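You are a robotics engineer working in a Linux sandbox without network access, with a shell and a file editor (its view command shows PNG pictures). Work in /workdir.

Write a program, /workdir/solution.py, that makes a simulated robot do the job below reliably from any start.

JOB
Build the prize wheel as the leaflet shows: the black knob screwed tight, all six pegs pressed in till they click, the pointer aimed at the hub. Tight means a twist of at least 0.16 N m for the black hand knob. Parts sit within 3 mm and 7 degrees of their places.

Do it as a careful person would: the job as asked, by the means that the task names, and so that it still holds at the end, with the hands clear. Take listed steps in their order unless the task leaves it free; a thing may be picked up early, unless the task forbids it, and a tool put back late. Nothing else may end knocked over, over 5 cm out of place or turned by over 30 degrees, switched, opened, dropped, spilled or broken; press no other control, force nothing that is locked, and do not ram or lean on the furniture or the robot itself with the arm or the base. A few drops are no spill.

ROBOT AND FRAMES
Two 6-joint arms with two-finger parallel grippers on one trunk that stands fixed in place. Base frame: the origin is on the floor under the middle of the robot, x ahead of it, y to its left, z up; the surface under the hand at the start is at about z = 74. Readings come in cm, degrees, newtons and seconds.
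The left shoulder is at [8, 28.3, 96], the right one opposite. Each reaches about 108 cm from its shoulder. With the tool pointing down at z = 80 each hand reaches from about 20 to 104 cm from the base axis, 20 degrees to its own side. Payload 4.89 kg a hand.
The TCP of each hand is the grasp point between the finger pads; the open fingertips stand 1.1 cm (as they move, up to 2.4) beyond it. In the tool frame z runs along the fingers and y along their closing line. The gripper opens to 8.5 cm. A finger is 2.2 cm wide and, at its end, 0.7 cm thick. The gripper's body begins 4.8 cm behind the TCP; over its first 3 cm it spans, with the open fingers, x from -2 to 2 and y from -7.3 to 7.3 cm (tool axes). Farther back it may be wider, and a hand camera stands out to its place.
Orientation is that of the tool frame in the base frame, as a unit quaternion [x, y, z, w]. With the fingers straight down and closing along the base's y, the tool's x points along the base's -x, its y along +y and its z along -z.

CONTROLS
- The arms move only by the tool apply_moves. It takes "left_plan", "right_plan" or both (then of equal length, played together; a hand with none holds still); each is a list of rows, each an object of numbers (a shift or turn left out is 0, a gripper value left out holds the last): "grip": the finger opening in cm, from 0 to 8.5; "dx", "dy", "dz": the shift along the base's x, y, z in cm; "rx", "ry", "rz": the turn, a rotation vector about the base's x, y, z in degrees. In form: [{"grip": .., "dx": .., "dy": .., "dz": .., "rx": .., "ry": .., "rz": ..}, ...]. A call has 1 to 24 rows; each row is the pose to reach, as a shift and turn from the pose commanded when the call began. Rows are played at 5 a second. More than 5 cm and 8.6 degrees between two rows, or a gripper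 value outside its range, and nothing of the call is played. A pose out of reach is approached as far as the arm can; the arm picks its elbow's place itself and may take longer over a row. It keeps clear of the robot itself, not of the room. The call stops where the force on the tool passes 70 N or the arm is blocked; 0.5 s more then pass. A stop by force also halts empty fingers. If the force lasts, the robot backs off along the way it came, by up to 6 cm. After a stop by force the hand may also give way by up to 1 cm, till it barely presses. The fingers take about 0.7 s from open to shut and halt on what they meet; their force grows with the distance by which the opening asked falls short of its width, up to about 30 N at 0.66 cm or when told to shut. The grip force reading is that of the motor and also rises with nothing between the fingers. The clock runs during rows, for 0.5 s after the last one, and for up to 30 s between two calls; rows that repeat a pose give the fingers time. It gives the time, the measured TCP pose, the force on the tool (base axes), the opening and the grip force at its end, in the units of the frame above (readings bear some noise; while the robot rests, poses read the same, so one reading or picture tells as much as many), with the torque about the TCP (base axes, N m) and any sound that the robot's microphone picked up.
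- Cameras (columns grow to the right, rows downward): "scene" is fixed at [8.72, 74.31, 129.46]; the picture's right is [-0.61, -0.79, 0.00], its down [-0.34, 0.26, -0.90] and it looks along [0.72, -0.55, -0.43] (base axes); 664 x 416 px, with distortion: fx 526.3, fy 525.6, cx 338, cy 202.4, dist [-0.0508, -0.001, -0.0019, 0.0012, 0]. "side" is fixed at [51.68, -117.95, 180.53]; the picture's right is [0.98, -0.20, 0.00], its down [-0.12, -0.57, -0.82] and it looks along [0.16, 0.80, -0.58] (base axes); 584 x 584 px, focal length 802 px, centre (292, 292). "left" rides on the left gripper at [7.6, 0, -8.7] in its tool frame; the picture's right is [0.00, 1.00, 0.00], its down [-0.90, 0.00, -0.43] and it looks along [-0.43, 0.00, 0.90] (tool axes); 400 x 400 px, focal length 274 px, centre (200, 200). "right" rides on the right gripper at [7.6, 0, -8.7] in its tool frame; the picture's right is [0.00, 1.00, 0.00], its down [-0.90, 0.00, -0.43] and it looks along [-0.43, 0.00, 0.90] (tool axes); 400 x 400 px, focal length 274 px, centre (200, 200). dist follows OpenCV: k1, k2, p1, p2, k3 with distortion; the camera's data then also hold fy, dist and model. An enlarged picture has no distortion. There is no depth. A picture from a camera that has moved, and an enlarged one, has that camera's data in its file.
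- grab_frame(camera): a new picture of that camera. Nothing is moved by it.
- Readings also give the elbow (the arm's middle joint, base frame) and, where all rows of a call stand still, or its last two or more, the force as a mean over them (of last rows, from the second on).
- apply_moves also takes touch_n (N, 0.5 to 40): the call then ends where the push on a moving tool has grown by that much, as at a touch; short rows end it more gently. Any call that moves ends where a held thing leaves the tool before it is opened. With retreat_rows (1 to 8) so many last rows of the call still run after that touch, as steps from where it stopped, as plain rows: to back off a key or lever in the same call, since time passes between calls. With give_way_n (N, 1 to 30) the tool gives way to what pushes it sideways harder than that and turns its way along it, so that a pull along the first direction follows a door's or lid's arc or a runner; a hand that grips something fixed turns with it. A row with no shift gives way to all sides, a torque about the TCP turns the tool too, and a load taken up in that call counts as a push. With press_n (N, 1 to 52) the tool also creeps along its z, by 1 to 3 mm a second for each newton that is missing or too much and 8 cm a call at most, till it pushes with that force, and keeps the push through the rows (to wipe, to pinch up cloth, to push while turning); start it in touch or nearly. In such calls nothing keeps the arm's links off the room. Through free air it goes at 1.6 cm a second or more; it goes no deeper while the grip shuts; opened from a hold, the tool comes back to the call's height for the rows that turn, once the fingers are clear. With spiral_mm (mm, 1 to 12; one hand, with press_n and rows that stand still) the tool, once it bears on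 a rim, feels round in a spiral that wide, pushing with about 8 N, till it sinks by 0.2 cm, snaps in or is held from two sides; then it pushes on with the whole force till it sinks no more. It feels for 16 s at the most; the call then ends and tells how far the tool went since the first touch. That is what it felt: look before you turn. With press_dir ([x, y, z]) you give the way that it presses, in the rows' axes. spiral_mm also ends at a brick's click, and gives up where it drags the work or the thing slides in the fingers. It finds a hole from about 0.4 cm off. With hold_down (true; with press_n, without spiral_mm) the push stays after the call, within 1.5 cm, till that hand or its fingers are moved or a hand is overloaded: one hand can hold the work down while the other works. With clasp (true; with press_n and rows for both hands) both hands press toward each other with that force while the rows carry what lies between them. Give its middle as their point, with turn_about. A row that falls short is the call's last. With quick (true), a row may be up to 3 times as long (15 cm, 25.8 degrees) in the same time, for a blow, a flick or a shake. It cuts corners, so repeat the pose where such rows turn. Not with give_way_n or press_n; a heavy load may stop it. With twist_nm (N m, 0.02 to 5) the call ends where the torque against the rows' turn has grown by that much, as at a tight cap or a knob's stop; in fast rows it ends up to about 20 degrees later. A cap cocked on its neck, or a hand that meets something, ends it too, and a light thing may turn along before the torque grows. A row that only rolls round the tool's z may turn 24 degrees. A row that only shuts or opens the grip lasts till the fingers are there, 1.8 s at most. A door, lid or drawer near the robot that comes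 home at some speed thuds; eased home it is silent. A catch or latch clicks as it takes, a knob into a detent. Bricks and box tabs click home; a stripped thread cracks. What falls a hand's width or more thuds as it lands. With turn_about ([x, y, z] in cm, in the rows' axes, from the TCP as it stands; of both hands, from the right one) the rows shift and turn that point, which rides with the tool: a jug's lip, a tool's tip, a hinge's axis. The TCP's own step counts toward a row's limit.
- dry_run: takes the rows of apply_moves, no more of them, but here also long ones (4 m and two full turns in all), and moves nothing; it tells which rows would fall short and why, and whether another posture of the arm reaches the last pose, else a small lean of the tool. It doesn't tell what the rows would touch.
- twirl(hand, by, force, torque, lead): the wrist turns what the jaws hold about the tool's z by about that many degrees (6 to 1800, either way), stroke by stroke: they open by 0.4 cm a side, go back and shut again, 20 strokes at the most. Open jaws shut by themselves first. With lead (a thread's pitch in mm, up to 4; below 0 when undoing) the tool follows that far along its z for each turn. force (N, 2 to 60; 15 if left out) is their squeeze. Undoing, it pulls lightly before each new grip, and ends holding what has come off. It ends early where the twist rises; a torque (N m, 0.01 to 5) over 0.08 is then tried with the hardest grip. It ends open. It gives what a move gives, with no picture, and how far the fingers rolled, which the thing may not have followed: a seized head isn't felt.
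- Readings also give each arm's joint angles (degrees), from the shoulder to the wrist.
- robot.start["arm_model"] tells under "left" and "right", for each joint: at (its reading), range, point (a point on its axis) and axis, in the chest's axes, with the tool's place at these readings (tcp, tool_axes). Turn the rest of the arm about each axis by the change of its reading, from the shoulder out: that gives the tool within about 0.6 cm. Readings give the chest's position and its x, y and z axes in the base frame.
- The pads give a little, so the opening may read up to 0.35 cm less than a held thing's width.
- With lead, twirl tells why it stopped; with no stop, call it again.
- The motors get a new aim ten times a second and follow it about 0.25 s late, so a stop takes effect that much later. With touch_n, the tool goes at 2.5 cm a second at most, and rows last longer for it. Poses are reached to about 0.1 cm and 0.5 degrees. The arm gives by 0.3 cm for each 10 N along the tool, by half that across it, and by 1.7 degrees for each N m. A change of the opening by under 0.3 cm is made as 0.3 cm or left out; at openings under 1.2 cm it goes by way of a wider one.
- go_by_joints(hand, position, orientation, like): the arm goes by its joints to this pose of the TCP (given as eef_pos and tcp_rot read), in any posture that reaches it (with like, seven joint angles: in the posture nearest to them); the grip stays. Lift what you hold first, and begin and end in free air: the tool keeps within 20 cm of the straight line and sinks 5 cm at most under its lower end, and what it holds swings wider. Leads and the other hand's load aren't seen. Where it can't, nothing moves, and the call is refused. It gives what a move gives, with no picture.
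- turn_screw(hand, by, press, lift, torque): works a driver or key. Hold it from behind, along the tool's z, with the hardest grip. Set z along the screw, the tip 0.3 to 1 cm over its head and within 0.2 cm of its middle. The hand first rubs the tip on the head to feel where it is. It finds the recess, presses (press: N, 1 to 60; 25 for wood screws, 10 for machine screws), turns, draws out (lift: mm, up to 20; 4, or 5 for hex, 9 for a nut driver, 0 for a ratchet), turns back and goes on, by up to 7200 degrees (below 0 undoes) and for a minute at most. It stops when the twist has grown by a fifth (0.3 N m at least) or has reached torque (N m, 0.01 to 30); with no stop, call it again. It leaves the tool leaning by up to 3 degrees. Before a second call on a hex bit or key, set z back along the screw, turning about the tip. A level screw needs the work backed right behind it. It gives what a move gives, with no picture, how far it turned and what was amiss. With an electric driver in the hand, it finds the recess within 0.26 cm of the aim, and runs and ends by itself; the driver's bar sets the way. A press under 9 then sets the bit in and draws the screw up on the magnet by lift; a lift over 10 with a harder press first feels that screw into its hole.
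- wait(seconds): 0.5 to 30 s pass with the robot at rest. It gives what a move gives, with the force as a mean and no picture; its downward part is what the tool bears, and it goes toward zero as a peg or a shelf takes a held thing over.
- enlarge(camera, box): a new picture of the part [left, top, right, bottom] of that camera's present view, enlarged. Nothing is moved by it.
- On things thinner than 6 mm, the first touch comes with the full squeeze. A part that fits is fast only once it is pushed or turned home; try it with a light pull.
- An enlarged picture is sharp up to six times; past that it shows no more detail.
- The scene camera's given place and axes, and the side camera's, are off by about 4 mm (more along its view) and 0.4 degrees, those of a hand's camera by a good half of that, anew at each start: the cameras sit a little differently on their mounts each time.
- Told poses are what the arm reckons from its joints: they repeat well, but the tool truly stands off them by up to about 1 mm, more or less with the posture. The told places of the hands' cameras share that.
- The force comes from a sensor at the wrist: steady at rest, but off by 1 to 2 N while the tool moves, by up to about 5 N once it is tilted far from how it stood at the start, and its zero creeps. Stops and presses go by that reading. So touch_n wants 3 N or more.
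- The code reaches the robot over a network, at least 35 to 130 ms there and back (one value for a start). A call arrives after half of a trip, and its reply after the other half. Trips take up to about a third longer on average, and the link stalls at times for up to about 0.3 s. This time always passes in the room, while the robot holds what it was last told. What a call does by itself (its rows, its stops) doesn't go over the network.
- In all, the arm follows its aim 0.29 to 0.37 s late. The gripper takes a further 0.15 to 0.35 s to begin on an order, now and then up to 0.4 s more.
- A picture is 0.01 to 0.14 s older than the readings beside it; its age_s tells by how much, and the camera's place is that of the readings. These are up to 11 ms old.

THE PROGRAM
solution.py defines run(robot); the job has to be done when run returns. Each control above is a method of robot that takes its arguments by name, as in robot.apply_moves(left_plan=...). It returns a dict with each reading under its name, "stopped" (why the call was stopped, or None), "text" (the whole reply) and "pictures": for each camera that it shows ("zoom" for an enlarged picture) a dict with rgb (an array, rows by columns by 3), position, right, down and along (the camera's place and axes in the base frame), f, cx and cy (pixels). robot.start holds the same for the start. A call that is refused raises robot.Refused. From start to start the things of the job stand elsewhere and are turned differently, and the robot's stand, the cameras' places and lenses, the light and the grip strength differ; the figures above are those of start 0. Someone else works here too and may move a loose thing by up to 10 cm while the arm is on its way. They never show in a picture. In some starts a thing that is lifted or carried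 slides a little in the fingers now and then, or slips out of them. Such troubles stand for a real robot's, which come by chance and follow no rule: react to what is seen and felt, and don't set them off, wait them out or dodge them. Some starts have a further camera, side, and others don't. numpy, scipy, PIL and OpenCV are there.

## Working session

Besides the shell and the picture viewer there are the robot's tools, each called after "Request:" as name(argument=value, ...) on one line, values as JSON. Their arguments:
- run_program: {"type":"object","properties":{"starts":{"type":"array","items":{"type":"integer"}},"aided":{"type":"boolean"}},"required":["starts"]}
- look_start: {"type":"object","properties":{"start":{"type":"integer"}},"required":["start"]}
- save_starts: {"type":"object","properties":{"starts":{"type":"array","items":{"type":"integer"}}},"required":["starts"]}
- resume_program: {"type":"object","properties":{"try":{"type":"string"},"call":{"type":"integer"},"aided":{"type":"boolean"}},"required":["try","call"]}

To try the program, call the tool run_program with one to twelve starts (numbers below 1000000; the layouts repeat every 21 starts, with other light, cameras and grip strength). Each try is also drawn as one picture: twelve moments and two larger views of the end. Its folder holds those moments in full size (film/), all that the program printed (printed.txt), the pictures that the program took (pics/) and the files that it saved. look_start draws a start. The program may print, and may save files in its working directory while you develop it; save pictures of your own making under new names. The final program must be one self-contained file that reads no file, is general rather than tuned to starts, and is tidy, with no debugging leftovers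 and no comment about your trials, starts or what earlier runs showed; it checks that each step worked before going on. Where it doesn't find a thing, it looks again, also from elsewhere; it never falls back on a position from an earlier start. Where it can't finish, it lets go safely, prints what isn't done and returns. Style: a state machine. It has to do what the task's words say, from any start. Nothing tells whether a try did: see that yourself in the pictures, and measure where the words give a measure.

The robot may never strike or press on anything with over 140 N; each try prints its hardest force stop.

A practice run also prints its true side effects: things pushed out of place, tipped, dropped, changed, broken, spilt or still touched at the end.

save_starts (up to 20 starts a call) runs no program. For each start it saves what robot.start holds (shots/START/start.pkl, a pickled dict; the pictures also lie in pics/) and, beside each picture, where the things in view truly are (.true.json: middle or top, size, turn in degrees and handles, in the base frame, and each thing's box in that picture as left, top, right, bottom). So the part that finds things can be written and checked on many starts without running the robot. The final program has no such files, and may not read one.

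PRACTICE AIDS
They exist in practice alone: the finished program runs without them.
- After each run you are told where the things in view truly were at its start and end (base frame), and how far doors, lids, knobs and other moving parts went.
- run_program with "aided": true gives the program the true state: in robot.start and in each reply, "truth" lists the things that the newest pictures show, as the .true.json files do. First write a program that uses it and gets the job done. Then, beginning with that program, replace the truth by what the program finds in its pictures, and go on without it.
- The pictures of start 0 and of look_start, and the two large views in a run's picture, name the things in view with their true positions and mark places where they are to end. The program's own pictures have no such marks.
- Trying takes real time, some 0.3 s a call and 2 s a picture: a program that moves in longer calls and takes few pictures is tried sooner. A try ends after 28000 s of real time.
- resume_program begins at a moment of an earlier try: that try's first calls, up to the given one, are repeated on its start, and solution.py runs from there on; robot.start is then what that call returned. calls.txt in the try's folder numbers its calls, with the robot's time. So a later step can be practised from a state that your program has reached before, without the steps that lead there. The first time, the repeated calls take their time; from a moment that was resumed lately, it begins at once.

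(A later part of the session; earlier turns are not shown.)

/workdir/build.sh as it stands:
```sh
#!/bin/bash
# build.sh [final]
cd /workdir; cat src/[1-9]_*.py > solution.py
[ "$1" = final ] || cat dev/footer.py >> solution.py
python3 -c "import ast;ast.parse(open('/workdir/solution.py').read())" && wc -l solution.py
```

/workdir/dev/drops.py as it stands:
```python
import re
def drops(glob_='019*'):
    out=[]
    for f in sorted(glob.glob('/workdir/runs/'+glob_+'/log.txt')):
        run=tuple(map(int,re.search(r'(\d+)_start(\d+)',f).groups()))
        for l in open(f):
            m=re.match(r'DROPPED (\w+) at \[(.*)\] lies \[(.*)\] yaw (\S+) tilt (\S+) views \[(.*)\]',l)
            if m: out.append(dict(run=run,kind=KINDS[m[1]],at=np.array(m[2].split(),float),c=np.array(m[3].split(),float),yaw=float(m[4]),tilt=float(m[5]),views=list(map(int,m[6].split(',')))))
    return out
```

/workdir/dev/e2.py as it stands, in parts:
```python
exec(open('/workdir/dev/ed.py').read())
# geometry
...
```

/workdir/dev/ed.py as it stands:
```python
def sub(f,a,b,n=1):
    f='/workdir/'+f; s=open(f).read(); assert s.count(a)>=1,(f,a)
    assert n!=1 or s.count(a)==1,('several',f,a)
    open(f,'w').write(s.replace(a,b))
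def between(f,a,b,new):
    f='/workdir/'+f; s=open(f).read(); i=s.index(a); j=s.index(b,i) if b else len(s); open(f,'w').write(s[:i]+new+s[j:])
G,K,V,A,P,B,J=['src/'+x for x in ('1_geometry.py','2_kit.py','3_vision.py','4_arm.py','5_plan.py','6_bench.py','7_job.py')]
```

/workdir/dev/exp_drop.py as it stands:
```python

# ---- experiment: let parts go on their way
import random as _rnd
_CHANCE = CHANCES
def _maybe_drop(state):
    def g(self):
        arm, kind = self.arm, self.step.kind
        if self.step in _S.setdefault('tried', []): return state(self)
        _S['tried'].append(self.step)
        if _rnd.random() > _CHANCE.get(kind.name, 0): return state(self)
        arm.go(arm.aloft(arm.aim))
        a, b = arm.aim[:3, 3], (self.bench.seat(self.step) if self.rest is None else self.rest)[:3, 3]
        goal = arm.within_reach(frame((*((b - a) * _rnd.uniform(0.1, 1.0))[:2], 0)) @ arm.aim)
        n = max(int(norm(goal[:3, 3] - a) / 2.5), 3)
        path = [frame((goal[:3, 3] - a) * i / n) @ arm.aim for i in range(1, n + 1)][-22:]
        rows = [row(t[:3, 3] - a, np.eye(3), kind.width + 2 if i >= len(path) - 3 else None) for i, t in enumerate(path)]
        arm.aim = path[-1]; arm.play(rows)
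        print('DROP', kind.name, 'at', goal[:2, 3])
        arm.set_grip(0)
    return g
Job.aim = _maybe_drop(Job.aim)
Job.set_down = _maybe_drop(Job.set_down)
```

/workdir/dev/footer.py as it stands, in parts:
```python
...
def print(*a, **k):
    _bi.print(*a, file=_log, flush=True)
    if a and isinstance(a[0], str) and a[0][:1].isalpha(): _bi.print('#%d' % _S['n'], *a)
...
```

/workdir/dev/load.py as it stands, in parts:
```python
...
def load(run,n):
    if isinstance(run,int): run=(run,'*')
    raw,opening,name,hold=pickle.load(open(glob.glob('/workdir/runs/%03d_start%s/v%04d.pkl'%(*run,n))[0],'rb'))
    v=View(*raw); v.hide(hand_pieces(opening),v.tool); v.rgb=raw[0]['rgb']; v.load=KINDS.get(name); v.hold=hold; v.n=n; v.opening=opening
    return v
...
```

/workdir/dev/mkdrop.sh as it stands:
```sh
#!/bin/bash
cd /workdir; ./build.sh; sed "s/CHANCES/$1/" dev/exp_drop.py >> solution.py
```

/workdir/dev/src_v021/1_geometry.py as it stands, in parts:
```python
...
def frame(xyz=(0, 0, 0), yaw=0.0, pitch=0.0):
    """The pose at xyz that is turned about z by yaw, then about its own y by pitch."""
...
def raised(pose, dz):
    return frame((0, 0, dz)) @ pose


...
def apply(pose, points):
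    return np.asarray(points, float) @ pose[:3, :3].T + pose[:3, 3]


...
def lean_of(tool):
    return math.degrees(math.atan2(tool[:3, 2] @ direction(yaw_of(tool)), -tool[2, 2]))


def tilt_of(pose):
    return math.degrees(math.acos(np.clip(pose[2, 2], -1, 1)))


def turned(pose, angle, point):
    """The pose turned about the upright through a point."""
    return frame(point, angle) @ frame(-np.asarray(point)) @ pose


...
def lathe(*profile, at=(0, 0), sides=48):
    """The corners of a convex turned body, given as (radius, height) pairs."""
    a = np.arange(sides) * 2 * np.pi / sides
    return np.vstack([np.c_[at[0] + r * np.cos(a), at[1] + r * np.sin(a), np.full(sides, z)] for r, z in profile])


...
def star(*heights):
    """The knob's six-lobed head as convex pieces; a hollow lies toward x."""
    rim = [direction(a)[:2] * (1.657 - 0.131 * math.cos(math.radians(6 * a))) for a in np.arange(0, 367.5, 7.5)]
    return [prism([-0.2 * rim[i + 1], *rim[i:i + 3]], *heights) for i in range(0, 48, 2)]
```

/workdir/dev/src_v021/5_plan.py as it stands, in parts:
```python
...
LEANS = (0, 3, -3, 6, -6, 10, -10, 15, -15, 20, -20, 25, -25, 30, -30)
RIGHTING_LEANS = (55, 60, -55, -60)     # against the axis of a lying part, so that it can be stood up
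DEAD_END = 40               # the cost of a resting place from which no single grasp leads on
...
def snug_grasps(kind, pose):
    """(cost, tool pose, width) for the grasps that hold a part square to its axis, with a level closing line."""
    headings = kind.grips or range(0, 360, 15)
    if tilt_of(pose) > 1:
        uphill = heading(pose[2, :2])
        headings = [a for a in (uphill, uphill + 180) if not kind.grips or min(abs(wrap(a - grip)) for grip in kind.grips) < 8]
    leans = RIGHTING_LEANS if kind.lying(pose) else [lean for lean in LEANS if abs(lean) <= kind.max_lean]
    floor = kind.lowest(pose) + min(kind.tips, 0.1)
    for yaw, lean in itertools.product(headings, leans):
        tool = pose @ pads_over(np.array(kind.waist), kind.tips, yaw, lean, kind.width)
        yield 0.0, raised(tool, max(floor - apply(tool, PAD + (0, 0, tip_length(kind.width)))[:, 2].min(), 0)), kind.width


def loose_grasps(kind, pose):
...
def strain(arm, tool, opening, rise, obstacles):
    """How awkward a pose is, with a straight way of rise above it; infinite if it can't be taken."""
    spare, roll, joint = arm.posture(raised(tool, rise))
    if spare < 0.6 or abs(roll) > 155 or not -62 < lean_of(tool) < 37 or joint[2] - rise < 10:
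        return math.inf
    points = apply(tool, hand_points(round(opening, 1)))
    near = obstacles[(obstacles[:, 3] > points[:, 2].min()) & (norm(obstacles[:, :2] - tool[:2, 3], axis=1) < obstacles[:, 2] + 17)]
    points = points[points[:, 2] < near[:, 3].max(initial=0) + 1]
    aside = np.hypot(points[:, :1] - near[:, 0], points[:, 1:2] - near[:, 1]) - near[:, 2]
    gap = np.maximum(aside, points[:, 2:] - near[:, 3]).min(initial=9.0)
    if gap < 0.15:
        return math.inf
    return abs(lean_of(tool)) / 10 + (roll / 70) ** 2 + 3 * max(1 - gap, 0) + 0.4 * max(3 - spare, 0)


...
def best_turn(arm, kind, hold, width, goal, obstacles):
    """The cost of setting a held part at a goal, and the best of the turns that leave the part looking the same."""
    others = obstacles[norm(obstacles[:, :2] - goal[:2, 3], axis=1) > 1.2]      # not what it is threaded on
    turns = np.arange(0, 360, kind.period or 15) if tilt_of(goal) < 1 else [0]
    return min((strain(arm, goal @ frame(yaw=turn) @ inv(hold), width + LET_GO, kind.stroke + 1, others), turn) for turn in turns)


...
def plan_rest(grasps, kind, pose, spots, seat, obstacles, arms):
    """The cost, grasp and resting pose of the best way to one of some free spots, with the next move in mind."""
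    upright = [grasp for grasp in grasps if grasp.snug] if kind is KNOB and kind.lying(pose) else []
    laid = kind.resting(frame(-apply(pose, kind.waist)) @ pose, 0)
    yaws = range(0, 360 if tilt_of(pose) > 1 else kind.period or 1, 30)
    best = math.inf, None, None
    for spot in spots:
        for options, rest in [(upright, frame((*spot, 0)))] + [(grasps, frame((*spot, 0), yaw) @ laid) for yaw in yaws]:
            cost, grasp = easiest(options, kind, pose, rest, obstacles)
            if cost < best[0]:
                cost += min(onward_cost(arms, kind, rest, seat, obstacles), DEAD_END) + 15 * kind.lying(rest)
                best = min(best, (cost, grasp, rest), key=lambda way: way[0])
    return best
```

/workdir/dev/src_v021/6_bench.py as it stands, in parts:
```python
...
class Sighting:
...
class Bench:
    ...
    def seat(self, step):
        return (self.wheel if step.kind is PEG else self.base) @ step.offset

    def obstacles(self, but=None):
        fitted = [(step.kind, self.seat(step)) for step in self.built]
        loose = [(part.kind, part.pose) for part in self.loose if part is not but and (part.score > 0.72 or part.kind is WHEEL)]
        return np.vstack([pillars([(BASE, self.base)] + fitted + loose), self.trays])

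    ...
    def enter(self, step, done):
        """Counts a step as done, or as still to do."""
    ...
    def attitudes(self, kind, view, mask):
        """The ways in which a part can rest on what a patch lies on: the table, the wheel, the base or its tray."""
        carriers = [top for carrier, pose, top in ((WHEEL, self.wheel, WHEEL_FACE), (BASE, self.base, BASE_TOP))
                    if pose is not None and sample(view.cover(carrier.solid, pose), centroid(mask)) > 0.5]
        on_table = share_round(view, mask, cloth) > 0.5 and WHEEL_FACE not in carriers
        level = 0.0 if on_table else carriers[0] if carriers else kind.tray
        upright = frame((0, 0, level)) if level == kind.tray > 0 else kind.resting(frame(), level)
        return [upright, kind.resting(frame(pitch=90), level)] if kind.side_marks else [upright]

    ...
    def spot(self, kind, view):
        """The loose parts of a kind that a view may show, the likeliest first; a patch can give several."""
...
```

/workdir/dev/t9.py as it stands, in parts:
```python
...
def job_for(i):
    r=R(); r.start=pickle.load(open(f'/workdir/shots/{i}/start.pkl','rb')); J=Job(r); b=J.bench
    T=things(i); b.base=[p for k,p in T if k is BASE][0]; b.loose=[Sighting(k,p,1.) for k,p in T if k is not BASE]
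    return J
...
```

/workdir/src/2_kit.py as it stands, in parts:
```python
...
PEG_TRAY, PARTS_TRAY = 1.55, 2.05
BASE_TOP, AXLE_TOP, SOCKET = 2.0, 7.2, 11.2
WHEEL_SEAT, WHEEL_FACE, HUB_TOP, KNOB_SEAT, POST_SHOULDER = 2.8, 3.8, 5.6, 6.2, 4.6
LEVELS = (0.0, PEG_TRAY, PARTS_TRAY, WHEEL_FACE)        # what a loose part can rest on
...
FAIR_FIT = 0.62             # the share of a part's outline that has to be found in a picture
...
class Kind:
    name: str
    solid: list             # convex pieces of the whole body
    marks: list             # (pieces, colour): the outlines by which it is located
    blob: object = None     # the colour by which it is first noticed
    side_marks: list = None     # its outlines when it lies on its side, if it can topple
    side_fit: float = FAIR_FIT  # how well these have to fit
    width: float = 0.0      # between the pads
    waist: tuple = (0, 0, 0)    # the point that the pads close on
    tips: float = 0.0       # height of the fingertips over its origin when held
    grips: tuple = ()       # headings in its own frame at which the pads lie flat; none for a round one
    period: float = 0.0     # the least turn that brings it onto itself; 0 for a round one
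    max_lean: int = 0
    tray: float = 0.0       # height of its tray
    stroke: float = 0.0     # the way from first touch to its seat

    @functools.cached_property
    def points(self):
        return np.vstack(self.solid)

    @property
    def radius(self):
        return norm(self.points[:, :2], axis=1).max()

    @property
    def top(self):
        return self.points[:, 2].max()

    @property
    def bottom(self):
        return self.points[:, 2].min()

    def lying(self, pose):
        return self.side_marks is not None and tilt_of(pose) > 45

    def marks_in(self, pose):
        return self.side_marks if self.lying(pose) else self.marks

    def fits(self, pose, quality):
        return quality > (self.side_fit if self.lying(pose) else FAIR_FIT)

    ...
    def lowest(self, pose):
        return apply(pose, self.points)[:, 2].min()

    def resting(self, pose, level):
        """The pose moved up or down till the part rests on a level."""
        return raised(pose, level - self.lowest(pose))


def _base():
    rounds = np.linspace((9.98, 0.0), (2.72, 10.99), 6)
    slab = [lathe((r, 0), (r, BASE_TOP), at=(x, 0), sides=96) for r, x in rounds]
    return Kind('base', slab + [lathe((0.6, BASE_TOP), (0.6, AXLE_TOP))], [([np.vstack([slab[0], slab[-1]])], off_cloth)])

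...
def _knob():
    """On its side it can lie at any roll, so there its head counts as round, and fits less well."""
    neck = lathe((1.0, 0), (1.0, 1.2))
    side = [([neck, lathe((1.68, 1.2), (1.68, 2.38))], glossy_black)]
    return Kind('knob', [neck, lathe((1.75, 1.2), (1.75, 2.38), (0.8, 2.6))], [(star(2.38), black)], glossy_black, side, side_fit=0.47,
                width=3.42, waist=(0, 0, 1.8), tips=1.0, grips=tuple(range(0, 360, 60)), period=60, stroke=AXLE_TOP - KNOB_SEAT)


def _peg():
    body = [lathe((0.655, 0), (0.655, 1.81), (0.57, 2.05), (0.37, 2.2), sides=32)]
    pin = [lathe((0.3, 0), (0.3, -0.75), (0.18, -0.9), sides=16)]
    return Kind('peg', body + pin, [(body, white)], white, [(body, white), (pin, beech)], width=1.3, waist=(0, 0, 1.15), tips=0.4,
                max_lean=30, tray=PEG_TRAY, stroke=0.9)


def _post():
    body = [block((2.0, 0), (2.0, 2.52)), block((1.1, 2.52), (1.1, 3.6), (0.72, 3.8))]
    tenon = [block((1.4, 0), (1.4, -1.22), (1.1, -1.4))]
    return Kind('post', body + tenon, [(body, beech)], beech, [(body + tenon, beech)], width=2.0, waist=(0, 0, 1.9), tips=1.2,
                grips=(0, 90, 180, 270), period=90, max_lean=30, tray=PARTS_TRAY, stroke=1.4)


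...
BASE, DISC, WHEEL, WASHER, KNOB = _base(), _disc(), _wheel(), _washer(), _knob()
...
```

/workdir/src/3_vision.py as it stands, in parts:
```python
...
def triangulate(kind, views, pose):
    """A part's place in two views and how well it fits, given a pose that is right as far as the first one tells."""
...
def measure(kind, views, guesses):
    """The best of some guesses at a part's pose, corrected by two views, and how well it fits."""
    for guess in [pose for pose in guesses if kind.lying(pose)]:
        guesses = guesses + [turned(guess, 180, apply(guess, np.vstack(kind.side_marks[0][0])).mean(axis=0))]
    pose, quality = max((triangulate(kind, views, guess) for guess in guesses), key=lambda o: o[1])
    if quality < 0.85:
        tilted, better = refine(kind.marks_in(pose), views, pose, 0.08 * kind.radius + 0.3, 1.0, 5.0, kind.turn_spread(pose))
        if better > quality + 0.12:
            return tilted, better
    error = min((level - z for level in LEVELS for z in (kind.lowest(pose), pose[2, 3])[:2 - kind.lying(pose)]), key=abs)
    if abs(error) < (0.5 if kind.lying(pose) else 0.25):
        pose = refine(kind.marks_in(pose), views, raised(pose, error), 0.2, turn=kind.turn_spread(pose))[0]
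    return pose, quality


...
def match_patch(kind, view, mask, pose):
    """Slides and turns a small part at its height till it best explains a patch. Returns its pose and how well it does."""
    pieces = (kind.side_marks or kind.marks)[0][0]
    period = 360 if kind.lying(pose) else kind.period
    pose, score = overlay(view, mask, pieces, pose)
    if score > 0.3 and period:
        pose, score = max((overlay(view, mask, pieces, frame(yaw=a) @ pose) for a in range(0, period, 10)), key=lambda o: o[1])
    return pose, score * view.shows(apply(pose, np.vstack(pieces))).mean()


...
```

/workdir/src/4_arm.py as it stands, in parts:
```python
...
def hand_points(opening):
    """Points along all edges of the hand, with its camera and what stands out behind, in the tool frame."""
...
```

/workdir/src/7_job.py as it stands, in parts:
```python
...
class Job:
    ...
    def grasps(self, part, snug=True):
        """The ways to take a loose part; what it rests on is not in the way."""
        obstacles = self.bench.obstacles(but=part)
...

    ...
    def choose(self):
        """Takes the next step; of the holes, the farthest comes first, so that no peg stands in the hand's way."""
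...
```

View /workdir/dev/a.png

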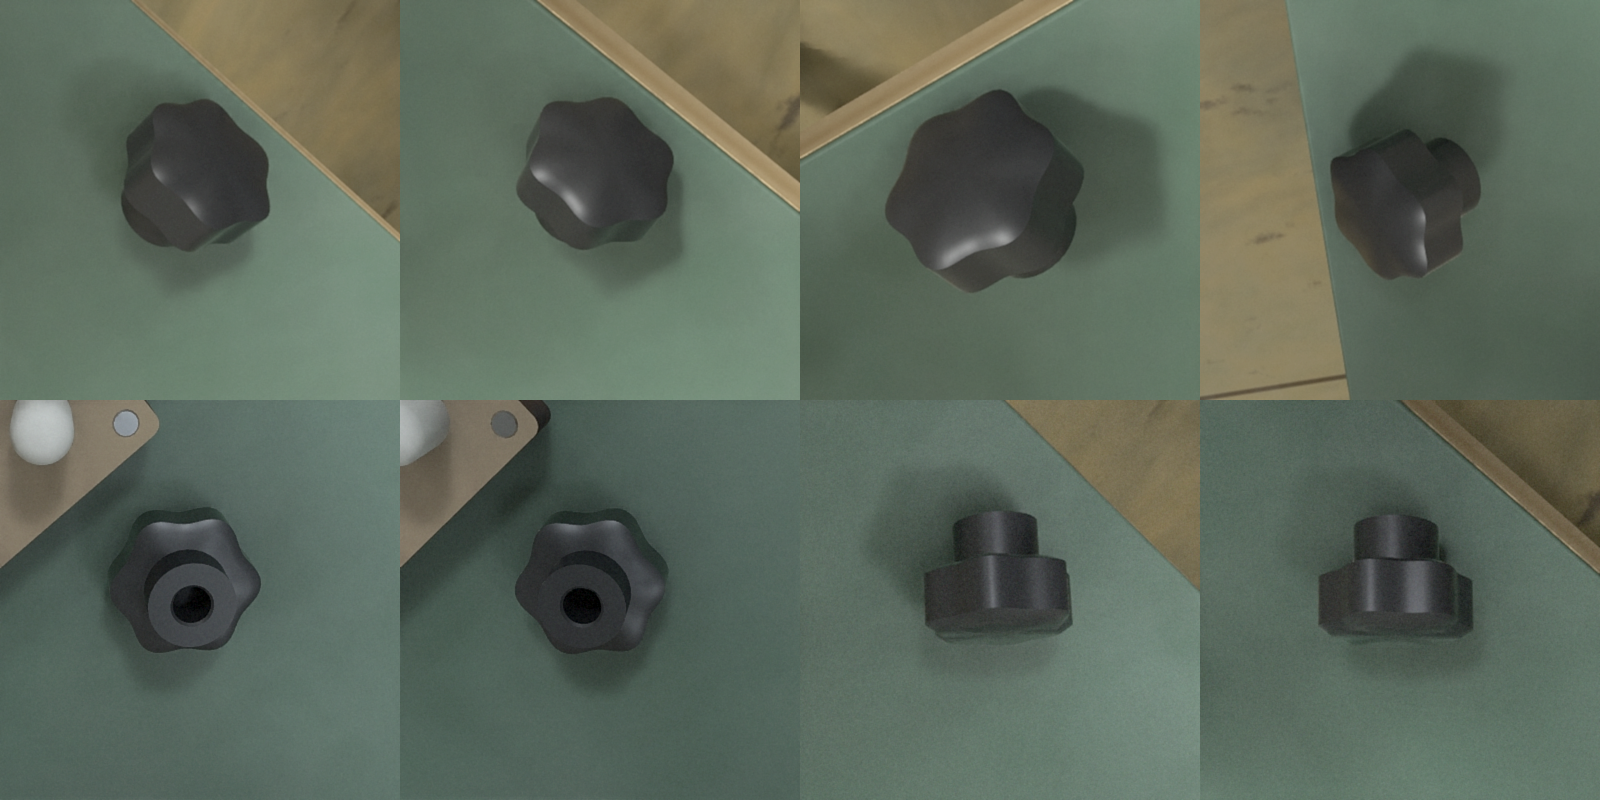

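```bash
cd /workdir; cat > /tmp/e.py <<'EOF'
exec(open('/workdir/dev/ed.py').read())
sub(K,"""    side_marks: list = None     # its outlines when it lies on its side, if it can topple
    side_fit: float = FAIR_FIT  # how well these have to fit
""","""    fallen: tuple = ()      # (tilt, marks) for each way in which it can lie after a fall
    fallen_fit: float = FAIR_FIT    # how well those marks have to fit
""")
sub(K,"""    def lying(self, pose):
        return self.side_marks is not None and tilt_of(pose) > 45

    def marks_in(self, pose):
        return self.side_marks if self.lying(pose) else self.marks
""","""    @property
    def patch(self):
        \"\"\"The pieces that show as one patch of its colour.\"\"\"
        return (self.fallen[0][1] if self.fallen else self.marks)[0][0]

    def lying(self, pose):
        return bool(self.fallen) and tilt_of(pose) > 30

    def marks_in(self, pose):
        return min([(0, self.marks), *self.fallen], key=lambda way: abs(way[0] - tilt_of(pose)))[1]
""")
sub(K,"self.side_fit if","self.fallen_fit if")
sub(K,"""        return raised(pose, level - self.lowest(pose))
""","""        return raised(pose, level - self.lowest(pose))

    def off_level(self, pose):
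        \"\"\"How far the part would have to rise to rest on the nearest level, or to stand in a hole there.\"\"\"
        heights = [self.lowest(pose)] + [pose[2, 3]] * (not self.lying(pose))
        return min((level - z for level in LEVELS for z in heights), key=abs)
""")
sub(K,"""    return Kind('knob', [neck, lathe((1.75, 1.2), (1.75, 2.38), (0.8, 2.6))], [(star(2.38), black)], glossy_black, side, side_fit=0.47,
""","""    fallen = ((58, side), (90, side), (180, [(star(1.2), black)]))
    return Kind('knob', [neck, lathe((1.75, 1.2), (1.75, 2.38), (0.8, 2.6))], [(star(2.38), black)], glossy_black, fallen, fallen_fit=0.47,
""")
sub(K,"""    return Kind('peg', body + pin, [(body, white)], white, [(body, white), (pin, beech)], width=1.3, waist=(0, 0, 1.15), tips=0.4,
                max_lean=30, tray=PEG_TRAY, stroke=0.9)""","""    return Kind('peg', body + pin, [(body, white)], white, ((90, [(body, white), (pin, beech)]),), width=1.3, waist=(0, 0, 1.15),
                tips=0.4, max_lean=30, tray=PEG_TRAY, stroke=0.9)""")
sub(K,"beech, [(body + tenon, beech)], width","beech, ((90, [(body + tenon, beech)]),), width")
sub(V,"apply(guess, np.vstack(kind.side_marks[0][0])).mean(axis=0)","apply(guess, np.vstack(kind.patch)).mean(axis=0)")
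sub(V,"""    pose, quality = max((triangulate(kind, views, guess) for guess in guesses), key=lambda o: o[1])
""","""    pose, quality = max((triangulate(kind, views, guess) for guess in guesses),
                        key=lambda o: o[1] - 0.25 * min(abs(kind.off_level(o[0])), 1) - 0.04 * kind.lying(o[0]))
""")
sub(V,"""    error = min((level - z for level in LEVELS for z in (kind.lowest(pose), pose[2, 3])[:2 - kind.lying(pose)]), key=abs)
""","""    error = kind.off_level(pose)
""")
sub(V,"""    pieces = (kind.side_marks or kind.marks)[0][0]
    period = 360 if kind.lying(pose) else kind.period
""","""    pieces, period = kind.patch, 360 if kind.lying(pose) else kind.period
""")
sub(B,"return [upright, kind.resting(frame(pitch=90), level)] if kind.side_marks else [upright]","return [upright] + [kind.resting(frame(pitch=tilt), level) for tilt, _ in kind.fallen]")
sub(P,"RIGHTING_LEANS = (55, 60, -55, -60)     #","RIGHTING_LEANS = (30, 55, 60, -30, -55, -60)    #")
sub(P,"""    headings = kind.grips or range(0, 360, 15)
    if tilt_of(pose) > 1:
""","""    leans = RIGHTING_LEANS if kind.lying(pose) else [lean for lean in LEANS if abs(lean) <= kind.max_lean]
    floor = kind.lowest(pose) + min(kind.tips, 0.1)
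    headings = kind.grips or range(0, 360, 15)
    if upturned(pose):
        pose = pose @ frame(2 * np.array(kind.waist), pitch=180)
    if tilt_of(pose) > 1:
""")
sub(P,"""    leans = RIGHTING_LEANS if kind.lying(pose) else [lean for lean in LEANS if abs(lean) <= kind.max_lean]
    floor = kind.lowest(pose) + min(kind.tips, 0.1)
    for yaw""","""    for yaw""")
sub(G,"""def turned(pose, angle, point):""","""def upturned(pose):
    return tilt_of(pose) > 135


def turned(pose, angle, point):""")
sub(P,"""    if spare < 0.6 or abs(roll) > 155 or not""","""    if spare < 0.6 or abs(roll) > 155 or abs(tool[2, 1]) > 0.15 or not""")
sub(P,"""    turns = np.arange(0, 360, kind.period or 15) if tilt_of(goal) < 1 else [0]
""","""    turns = range(0, 360, kind.period or 15)
""")
sub(P,"""    laid = kind.resting(frame(-apply(pose, kind.waist)) @ pose, 0)
""","""    laid = frame(pitch=90) if upturned(pose) else pose
    laid = kind.resting(frame(-apply(laid, kind.waist)) @ laid, 0)
""")
sub(K,"period: float = 0.0     #","period: int = 0         #")
EOF
python3 /tmp/e.py; grep -n side_marks src/*; python3 dev/t17.py | grep -A1 "knob\|^peg\|^post" | cut -c1-250; python3 dev/t14.py | cut -c1-170
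cat > dev/t22.py <<'EOF'
exec(open('/workdir/dev/t9.py').read().split("if __name__")[0])
import re
for run,ns in (((22,15),(210,212)),((22,15),(224,226)),((22,18),(188,190)),((22,17),(188,190)),((22,17),(294,296)),((21,14),(179,181)),((21,14),(252,254)),((21,14),(713,715)),((22,17),(169,171)),((22,15),(191,193))):
    J=job_for(run[1]); b=J.bench
    for _ in range(3):
        J.choose(); b.loose=[p for p in b.loose if p.kind is not J.step.kind]; b.enter(J.step,True)
    J.choose(); b.loose=[p for p in b.loose if p.kind is not KNOB]
    vs=[load(run,n) for n in ns]; g=[p for p in b.spot(KNOB,vs[0])]; t0=time.time()
    p,q=measure(KNOB,vs,[x.pose for x in g]); print(run,ns,['%.0f:%.2f'%(tilt_of(x.pose),x.score) for x in g],P(p),'%.2f low %.2f %.1fs'%(q,KNOB.lowest(p),time.time()-t0))
    part=Sighting(KNOB,p,1); gr=J.grasps(part) or J.grasps(part,False); t0=time.time()
    if KNOB.lying(p):
        c,gg,rest=plan_rest(gr,KNOB,p,[np.array(s) for s in ((68,-5),(70,25),(66,10))],b.seat(J.step),b.obstacles(),J.arms)
        if gg:
            hold=inv(gg.tool)@p; t=best_turn(gg.arm,KNOB,hold,gg.width,rest,b.obstacles())[1]; T=rest@frame(yaw=t)@inv(hold)
            print('     ',len(gr),'%.1f'%c,gg.arm.name,gg.snug,'lean %.0f -> %.0f'%(lean_of(gg.tool),lean_of(T)),P(rest),'%.1fs'%(time.time()-t0), 'lowest hand %.2f %.2f'%(apply(gg.tool,hand_points(3.4))[:,2].min(),apply(T,hand_points(3.4))[:,2].min()))
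        else: print('      none',len(gr))
EOF
python3 dev/t22.py
```

```text
peg 251 median 0.92 worst [(0.58, (19, 10), 6), (0.75, (17, 2), 6), (0.77, (17, 1), 16), (0.78, (20, 2), 6)] wrong level [(0.58, (19, 10), 6), (0.8, (20, 13), 6)]
     false 61 [(0.75, 79.0, -1.0), (0.74, 89.0, 61.0), (0.72, 60.0, 3.0), (0.69, 89.0, 61.0), (0.69, 84.0, 52.0), (0.69, 79.0, 0.0)]
--
knob 26 median 0.87 worst [(0.78, (17, 3), 9), (0.82, (19, 12), 18), (0.83, (19, 12), 21), (0.84, (17, 1), 18)] wrong level []
     false 7 [(0.59, 88.0, -38.0), (0.57, 96.0, -1.0), (0.54, 97.0, -1.0), (0.54, 88.0, -38.0), (0.51, 89.0, -39.0), (0.51, 88.0, -39.0)]
post 38 median 0.78 worst [(0.63, (17, 1), 18), (0.67, (17, 3), 18), (0.72, (17, 1), 6), (0.72, (21, 14), 18)] wrong level [(0.72, (21, 14), 18)]
     false 28 [(0.87, 88.0, -16.0), (0.87, 88.0, -22.0), (0.85, 88.0, -11.0), (0.84, 88.0, -11.0), (0.82, 88.0, -11.0), (0.8, 88.0, -25.0)]
 0 washer  far ['0.83'] false [] | q ['1.00'] err [ 0.01 -0.04  0.05] tilt 0.0 (180) low -0.00 0.2s
 1 knob    far ['0.75', '0.74', '0.73', '0.72'] false [] | q ['1.00'] err [ 0.04 -0.08  0.  ] tilt 0.0 (0) low 3.80 1.6s
 2 peg     far ['0.81', '0.70'] false ['0.92', '0.72', '0.66', '0.64'] | q ['0.93'] err [ 0.05 -0.07 -0.05] tilt 90.0 (90) low -0.00 0.9s
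 3 peg     far ['0.96', '0.58'] false ['0.84', '0.67', '0.62', '0.50'] | q ['1.00'] err [-0.07 -0.07 -0.  ] tilt 0.0 (0) low 0.65 0.7s
 4 peg     far ['0.82', '0.56'] false ['0.83', '0.56', '0.54'] | q ['0.92'] err [-0.08 -0.11 -0.05] tilt 90.0 (90) low -0.00 0.8s
 5 peg     far ['0.72'] false ['0.81', '0.81', '0.56'] | q ['1.00'] err [ 0.02 -0.11  0.05] tilt 0.0 (0) low 3.80 0.9s
 6 peg     far ['0.83', '0.56'] false ['0.87', '0.84', '0.70', '0.66'] | q ['0.94'] err [-0.04 -0.08 -0.05] tilt 90.0 (90) low -0.00 0.6s
 7 peg     far ['0.85', '0.67'] false ['0.84', '0.83', '0.78', '0.73'] | q ['0.92'] err [ 0.01 -0.05 -0.05] tilt 90.0 (90) low -0.00 0.6s
 8 post    far ['0.74', '0.71'] false [] | q ['0.95'] err [ 0.02 -0.16 -0.  ] tilt 90.0 (90) low -0.00 0.5s
 9 pointer far ['0.86'] false [] | q ['0.98'] err [ 0.01 -0.12 -0.  ] tilt 0.0 (0) low -0.00 0.3s
10 washer  far ['0.81'] false [] | q ['1.00'] err [-0.06 -0.05  0.05] tilt 0.0 (0) low -0.00 0.2s
11 knob    far ['0.83', '0.72', '0.71', '0.67'] false [] | q ['0.82'] err [ 0.02 -0.08  0.05] tilt 90.0 (90) low 0.00 1.6s
12 peg     far ['0.85', '0.84'] false [] | q ['0.86'] err [ 0.06 -0.04 -0.05] tilt 90.0 (90) low -0.00 0.7s
13 peg     far ['0.93', '0.60'] false ['0.86', '0.78', '0.73'] | q ['1.00'] err [ 0.03 -0.06  0.05] tilt 0.0 (0) low -0.00 0.7s
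14 peg     far ['0.86', '0.58'] false ['0.87', '0.78', '0.71', '0.70'] | q ['0.89'] err [0.01 0.01 0.05] tilt 90.0 (90) low -0.00 0.7s
15 peg     far ['0.91', '0.60'] false ['0.84', '0.81', '0.72', '0.72'] | q ['1.00'] err [-0.05 -0.06  0.05] tilt 0.0 (0) low -0.00 0.9s
16 peg     far ['0.78', '0.67'] false ['0.92', '0.89', '0.87', '0.81'] | q ['0.97'] err [ 0.07 -0.   -0.05] tilt 90.0 (90) low -0.00 0.7s
17 peg     far ['0.84', '0.58'] false ['0.95', '0.83', '0.83', '0.81'] | q ['0.95'] err [ 0.01 -0.02 -0.05] tilt 90.0 (90) low -0.00 0.8s
18 post    far ['0.87', '0.50'] false [] | q ['0.97'] err [ 0.   -0.    0.05] tilt 0.0 (0) low 2.05 0.4s
19 pointer far ['0.86'] false [] | q ['0.99'] err [ 0.01  0.   -0.  ] tilt 0.0 (180) low -0.00 0.3s
20 washer  far ['0.79'] false [] | q ['0.94'] err [-0.06  0.01  0.05] tilt 0.0 (0) low -0.00 0.2s
21 knob    far ['0.62', '0.55', '0.49'] false [] | q ['0.91'] err [-0.08  0.04  0.05] tilt 90.0 (90) low 3.80 1.5s
22 peg     far ['0.93', '0.62'] false ['0.88', '0.62', '0.62', '0.59'] | q ['1.00'] err [-0.06 -0.    0.2 ] tilt 0.0 (0) low 0.65 0.9s
23 peg     far ['0.65', '0.60'] false ['0.94', '0.76'] | q ['0.94'] err [-0.01 -0.01 -0.05] tilt 90.0 (90) low 3.80 0.6s
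24 peg     far ['0.78', '0.74'] false ['0.93', '0.73', '0.67', '0.64'] | q ['0.93'] err [-0.05 -0.05 -0.05] tilt 90.0 (90) low -0.00 0.8s
25 peg     far ['0.63'] false ['0.79', '0.65', '0.58', '0.49'] | q ['0.88'] err [ 0.02 -0.01 -0.05] tilt 90.0 (90) low 3.80 0.7s
26 peg     far ['0.88', '0.58'] false ['0.90', '0.81', '0.75', '0.72'] | q ['0.92'] err [ 0.   -0.02 -0.05] tilt 90.0 (90) low -0.00 0.5s
27 peg     far ['0.78', '0.61'] false ['0.96', '0.81', '0.79', '0.60'] | q ['0.89'] err [-0.06 -0.01 -0.05] tilt 90.0 (90) low -0.00 0.7s
28 post    far ['0.81', '0.50'] false [] | q ['0.93'] err [-0.05 -0.01  0.  ] tilt 0.0 (0) low 0.00 0.5s
29 pointer far ['0.88'] false [] | q ['0.99'] err [-0.06  0.   -0.05] tilt 0.0 (0) low 2.05 0.3s
(22, 15) (210, 212) ['0:0.88', '58:0.82', '90:0.82', '180:0.82'] [63.22 -6.63 0.85 y-172.0 t58.0] 0.70 low 0.00 1.2s
      9 6.1 right True lean 28 -> -30 [68.00 -5.00 0.00 y0.0 t0.0] 0.4s lowest hand 0.85 1.00
(22, 15) (224, 226) ['0:0.81', '58:0.78', '90:0.75', '180:0.75'] [63.18 -6.70 0.85 y-173.9 t58.0] 0.60 low -0.00 1.1s
      9 6.1 right True lean 28 -> -30 [68.00 -5.00 0.00 y0.0 t0.0] 0.4s lowest hand 0.85 1.00
(22, 18) (188, 190) ['0:0.87', '180:0.83', '58:0.81', '90:0.76'] [71.28 1.79 2.60 y-8.1 t180.0] 1.00 low -0.00 0.9s
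      22 34.4 left True lean 30 -> -60 [71.56 25.90 1.75 y-150.0 t90.0] 0.4s lowest hand 0.10 0.58
(22, 17) (188, 190) ['58:0.78', '90:0.72', '0:0.69', '180:0.65'] [67.17 -8.17 0.85 y42.8 t58.0] 0.75 low 0.00 1.1s
      9 6.1 right True lean -28 -> 30 [70.00 25.00 0.00 y0.0 t0.0] 0.4s lowest hand 0.85 1.00
(22, 17) (294, 296) ['90:0.81', '58:0.79', '0:0.74', '180:0.70'] [67.16 -8.18 0.85 y47.4 t58.0] 0.67 low 0.00 1.2s
      11 6.1 right True lean -28 -> 30 [70.00 25.00 0.00 y0.0 t0.0] 0.4s lowest hand 0.85 1.00
(21, 14) (179, 181) ['58:0.82', '90:0.81', '0:0.76', '180:0.71'] [79.96 5.62 5.55 y-110.2 t90.0] 0.75 low 3.80 1.1s
      10 10.7 left True lean -60 -> 30 [70.00 25.00 0.00 y0.0 t0.0] 0.4s lowest hand 4.38 1.00
(21, 14) (252, 254) ['90:0.79', '0:0.70', '58:0.69', '180:0.66'] [79.93 5.60 5.55 y-107.8 t90.0] 0.60 low 3.80 1.3s
      10 11.1 left True lean -60 -> 30 [70.00 25.00 0.00 y0.0 t0.0] 0.4s lowest hand 4.38 1.00
(21, 14) (713, 715) ['90:0.82', '0:0.73', '58:0.70', '180:0.68'] [66.61 6.91 1.75 y-108.7 t90.0] 0.79 low -0.00 1.1s
      9 9.7 left True lean -60 -> 30 [70.00 25.00 0.00 y0.0 t0.0] 0.4s lowest hand 0.58 1.00
(22, 17) (169, 171) ['0:0.87', '58:0.80', '180:0.80', '90:0.77'] [69.24 -6.03 0.00 y25.6 t0.0] 1.00 low 0.00 1.1s
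(22, 15) (191, 193) ['0:0.86', '180:0.81', '58:0.80', '90:0.77'] [65.59 9.09 0.00 y13.2 t0.0] 1.00 low 0.00 1.0s
```

```bash
cd /workdir; cat > /tmp/e.py <<'EOF'
exec(open('/workdir/dev/ed.py').read())
between(K,"    @property\n    def patch(self):","    def lying(self, pose):","")
sub(V,"np.vstack(kind.patch)","np.vstack(kind.marks_in(guess)[0][0])")
sub(V,"""    pieces, period = kind.patch, 360 if kind.lying(pose) else kind.period
""","""    pieces = kind.solid if kind is KNOB else kind.marks_in(pose)[0][0]
    period = 360 if kind.lying(pose) else kind.period
""")
EOF
python3 /tmp/e.py; python3 dev/t17.py | grep -A1 "knob\|^post" | cut -c1-250; python3 dev/t22.py | grep -v "^    "|cut -c1-150; dev/mkdrop.sh "dict(disc=.2,wheel=.3,washer=.3,knob=1,peg=.4,post=1,pointer=1)"
```

```text
knob 26 median 0.83 worst [(0.72, (17, 3), 9), (0.77, (19, 12), 21), (0.78, (19, 12), 18), (0.78, (21, 14), 21)] wrong level []
     false 7 [(0.6, 88.0, -38.0), (0.57, 97.0, -1.0), (0.54, 88.0, -38.0), (0.52, 97.0, -1.0), (0.52, 89.0, -39.0), (0.52, 88.0, -38.0)]
post 38 median 0.83 worst [(0.72, (17, 1), 6), (0.76, (17, 3), 18), (0.76, (17, 4), 16), (0.79, (17, 1), 18)] wrong level []
     false 34 [(0.87, 88.0, -16.0), (0.87, 88.0, -22.0), (0.85, 88.0, -11.0), (0.84, 88.0, -11.0), (0.82, 88.0, -11.0), (0.81, 88.0, -25.0)]
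(22, 15) (210, 212) ['0:0.83', '90:0.81', '180:0.80', '58:0.80'] [63.22 -6.63 0.85 y-172.0 t58.0] 0.69 low 0.00 1.1s
(22, 15) (224, 226) ['0:0.78', '58:0.77', '90:0.77', '180:0.74'] [63.18 -6.70 0.85 y-173.9 t58.0] 0.60 low -0.00 1.0s
(22, 18) (188, 190) ['0:0.81', '180:0.79', '58:0.78', '90:0.76'] [71.28 1.79 2.60 y171.9 t180.0] 1.00 low -0.00 0.9s
(22, 17) (188, 190) ['58:0.75', '90:0.70', '0:0.64', '180:0.61'] [67.17 -8.17 0.85 y42.8 t58.0] 0.75 low 0.00 1.1s
(22, 17) (294, 296) ['90:0.80', '58:0.77', '0:0.71', '180:0.67'] [67.16 -8.19 0.85 y47.5 t58.0] 0.68 low 0.00 1.1s
(21, 14) (179, 181) ['58:0.79', '90:0.79', '0:0.72', '180:0.68'] [79.96 5.62 5.55 y-110.2 t90.0] 0.75 low 3.80 1.0s
(21, 14) (252, 254) ['90:0.77', '58:0.69', '0:0.67', '180:0.63'] [79.93 5.60 5.55 y-107.8 t90.0] 0.60 low 3.80 1.0s
(21, 14) (713, 715) ['90:0.82', '0:0.70', '58:0.69', '180:0.65'] [66.61 6.91 1.75 y-108.7 t90.0] 0.79 low -0.00 1.0s
(22, 17) (169, 171) ['0:0.83', '180:0.79', '58:0.78', '90:0.77'] [69.24 -6.03 0.00 y25.6 t0.0] 1.00 low 0.00 0.9s
(22, 15) (191, 193) ['0:0.81', '180:0.79', '90:0.77', '58:0.76'] [65.59 9.09 0.00 y13.2 t0.0] 1.00 low 0.00 0.9s
1698 solution.py
```

```bash
cd /workdir; cat > /tmp/e.py <<'EOF'
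exec(open('/workdir/dev/ed.py').read())
between(K,"    neck = lathe((1.0, 0), (1.0, 1.2))","def _peg","""    body = [lathe((1.0, 0), (1.0, 1.2)), lathe((1.69, 1.2), (1.69, 2.38))]
    fallen = ((58, [(body, glossy_black)]), (90, [(body, glossy_black)]), (180, [(star(1.2), black)]))
    return Kind('knob', body + [lathe((1.2, 2.38), (0.8, 2.6))], [(star(2.38), black)], glossy_black, fallen, fallen_fit=0.47,
                width=3.42, waist=(0, 0, 1.8), tips=1.0, grips=tuple(range(0, 360, 60)), period=60, stroke=AXLE_TOP - KNOB_SEAT)


""")
EOF
python3 /tmp/e.py; python3 dev/t17.py | grep -A1 "knob" | cut -c1-250; python3 dev/t22.py | cut -c1-150; dev/mkdrop.sh "dict(disc=.2,wheel=.3,washer=.3,knob=1,peg=.4,post=1,pointer=1)"
```

```text
knob 26 median 0.87 worst [(0.77, (17, 3), 9), (0.81, (19, 12), 21), (0.82, (19, 12), 18), (0.83, (21, 14), 21)] wrong level []
     false 8 [(0.6, 88.0, -38.0), (0.56, 97.0, -1.0), (0.54, 88.0, -38.0), (0.52, 88.0, -39.0), (0.51, 89.0, -39.0), (0.5, 97.0, -1.0)]
(22, 15) (210, 212) ['0:0.87', '58:0.82', '180:0.82', '90:0.82'] [63.23 -6.64 0.85 y-172.7 t58.0] 0.68 low 0.00 1.1s
      9 6.1 right True lean 28 -> -30 [68.00 -5.00 0.00 y0.0 t0.0] 0.4s lowest hand 0.85 1.00
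(22, 15) (224, 226) ['0:0.81', '58:0.78', '90:0.76', '180:0.75'] [63.26 -6.76 0.52 y-161.8 t61.3] 0.76 low -0.39 1.0s
      620 58.8 right False lean 0 -> 0 [69.56 -4.78 0.91 y-161.8 t61.3] 0.2s lowest hand 0.57 0.95
(22, 18) (188, 190) ['0:0.86', '180:0.83', '58:0.80', '90:0.76'] [71.28 1.79 2.60 y-8.1 t180.0] 1.00 low -0.00 0.9s
      22 34.4 left True lean 30 -> -60 [71.56 25.90 1.69 y-150.0 t90.0] 0.7s lowest hand 0.10 0.52
(22, 17) (188, 190) ['58:0.77', '90:0.72', '0:0.68', '180:0.64'] [67.17 -8.17 0.85 y42.8 t58.0] 0.76 low 0.00 1.8s
      9 6.1 right True lean -28 -> 30 [70.00 25.00 0.00 y0.0 t0.0] 0.6s lowest hand 0.85 1.00
(22, 17) (294, 296) ['90:0.81', '58:0.79', '0:0.74', '180:0.70'] [67.15 -8.19 0.85 y47.2 t58.0] 0.68 low 0.00 1.4s
      11 6.1 right True lean -28 -> 30 [70.00 25.00 0.00 y0.0 t0.0] 0.4s lowest hand 0.85 1.00
(21, 14) (179, 181) ['58:0.82', '90:0.81', '0:0.75', '180:0.71'] [79.96 5.61 5.49 y-109.8 t90.0] 0.74 low 3.80 1.2s
      10 10.7 left True lean -60 -> 30 [70.00 25.00 0.00 y0.0 t0.0] 0.4s lowest hand 4.32 1.00
(21, 14) (252, 254) ['90:0.78', '58:0.70', '0:0.70', '180:0.65'] [79.93 5.63 5.49 y-108.0 t90.0] 0.59 low 3.80 1.5s
      10 11.1 left True lean -60 -> 30 [70.00 25.00 0.00 y0.0 t0.0] 0.4s lowest hand 4.32 1.00
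(21, 14) (713, 715) ['90:0.81', '0:0.73', '58:0.70', '180:0.67'] [66.60 6.93 1.69 y-108.7 t90.0] 0.82 low -0.00 1.2s
      9 9.7 left True lean -60 -> 30 [70.00 25.00 0.00 y0.0 t0.0] 0.4s lowest hand 0.52 1.00
(22, 17) (169, 171) ['0:0.86', '58:0.80', '180:0.80', '90:0.77'] [69.24 -6.03 0.00 y25.6 t0.0] 1.00 low 0.00 1.1s
(22, 15) (191, 193) ['0:0.85', '180:0.81', '58:0.80', '90:0.77'] [65.59 9.09 0.00 y13.2 t0.0] 1.00 low 0.00 1.0s
1697 solution.py
```

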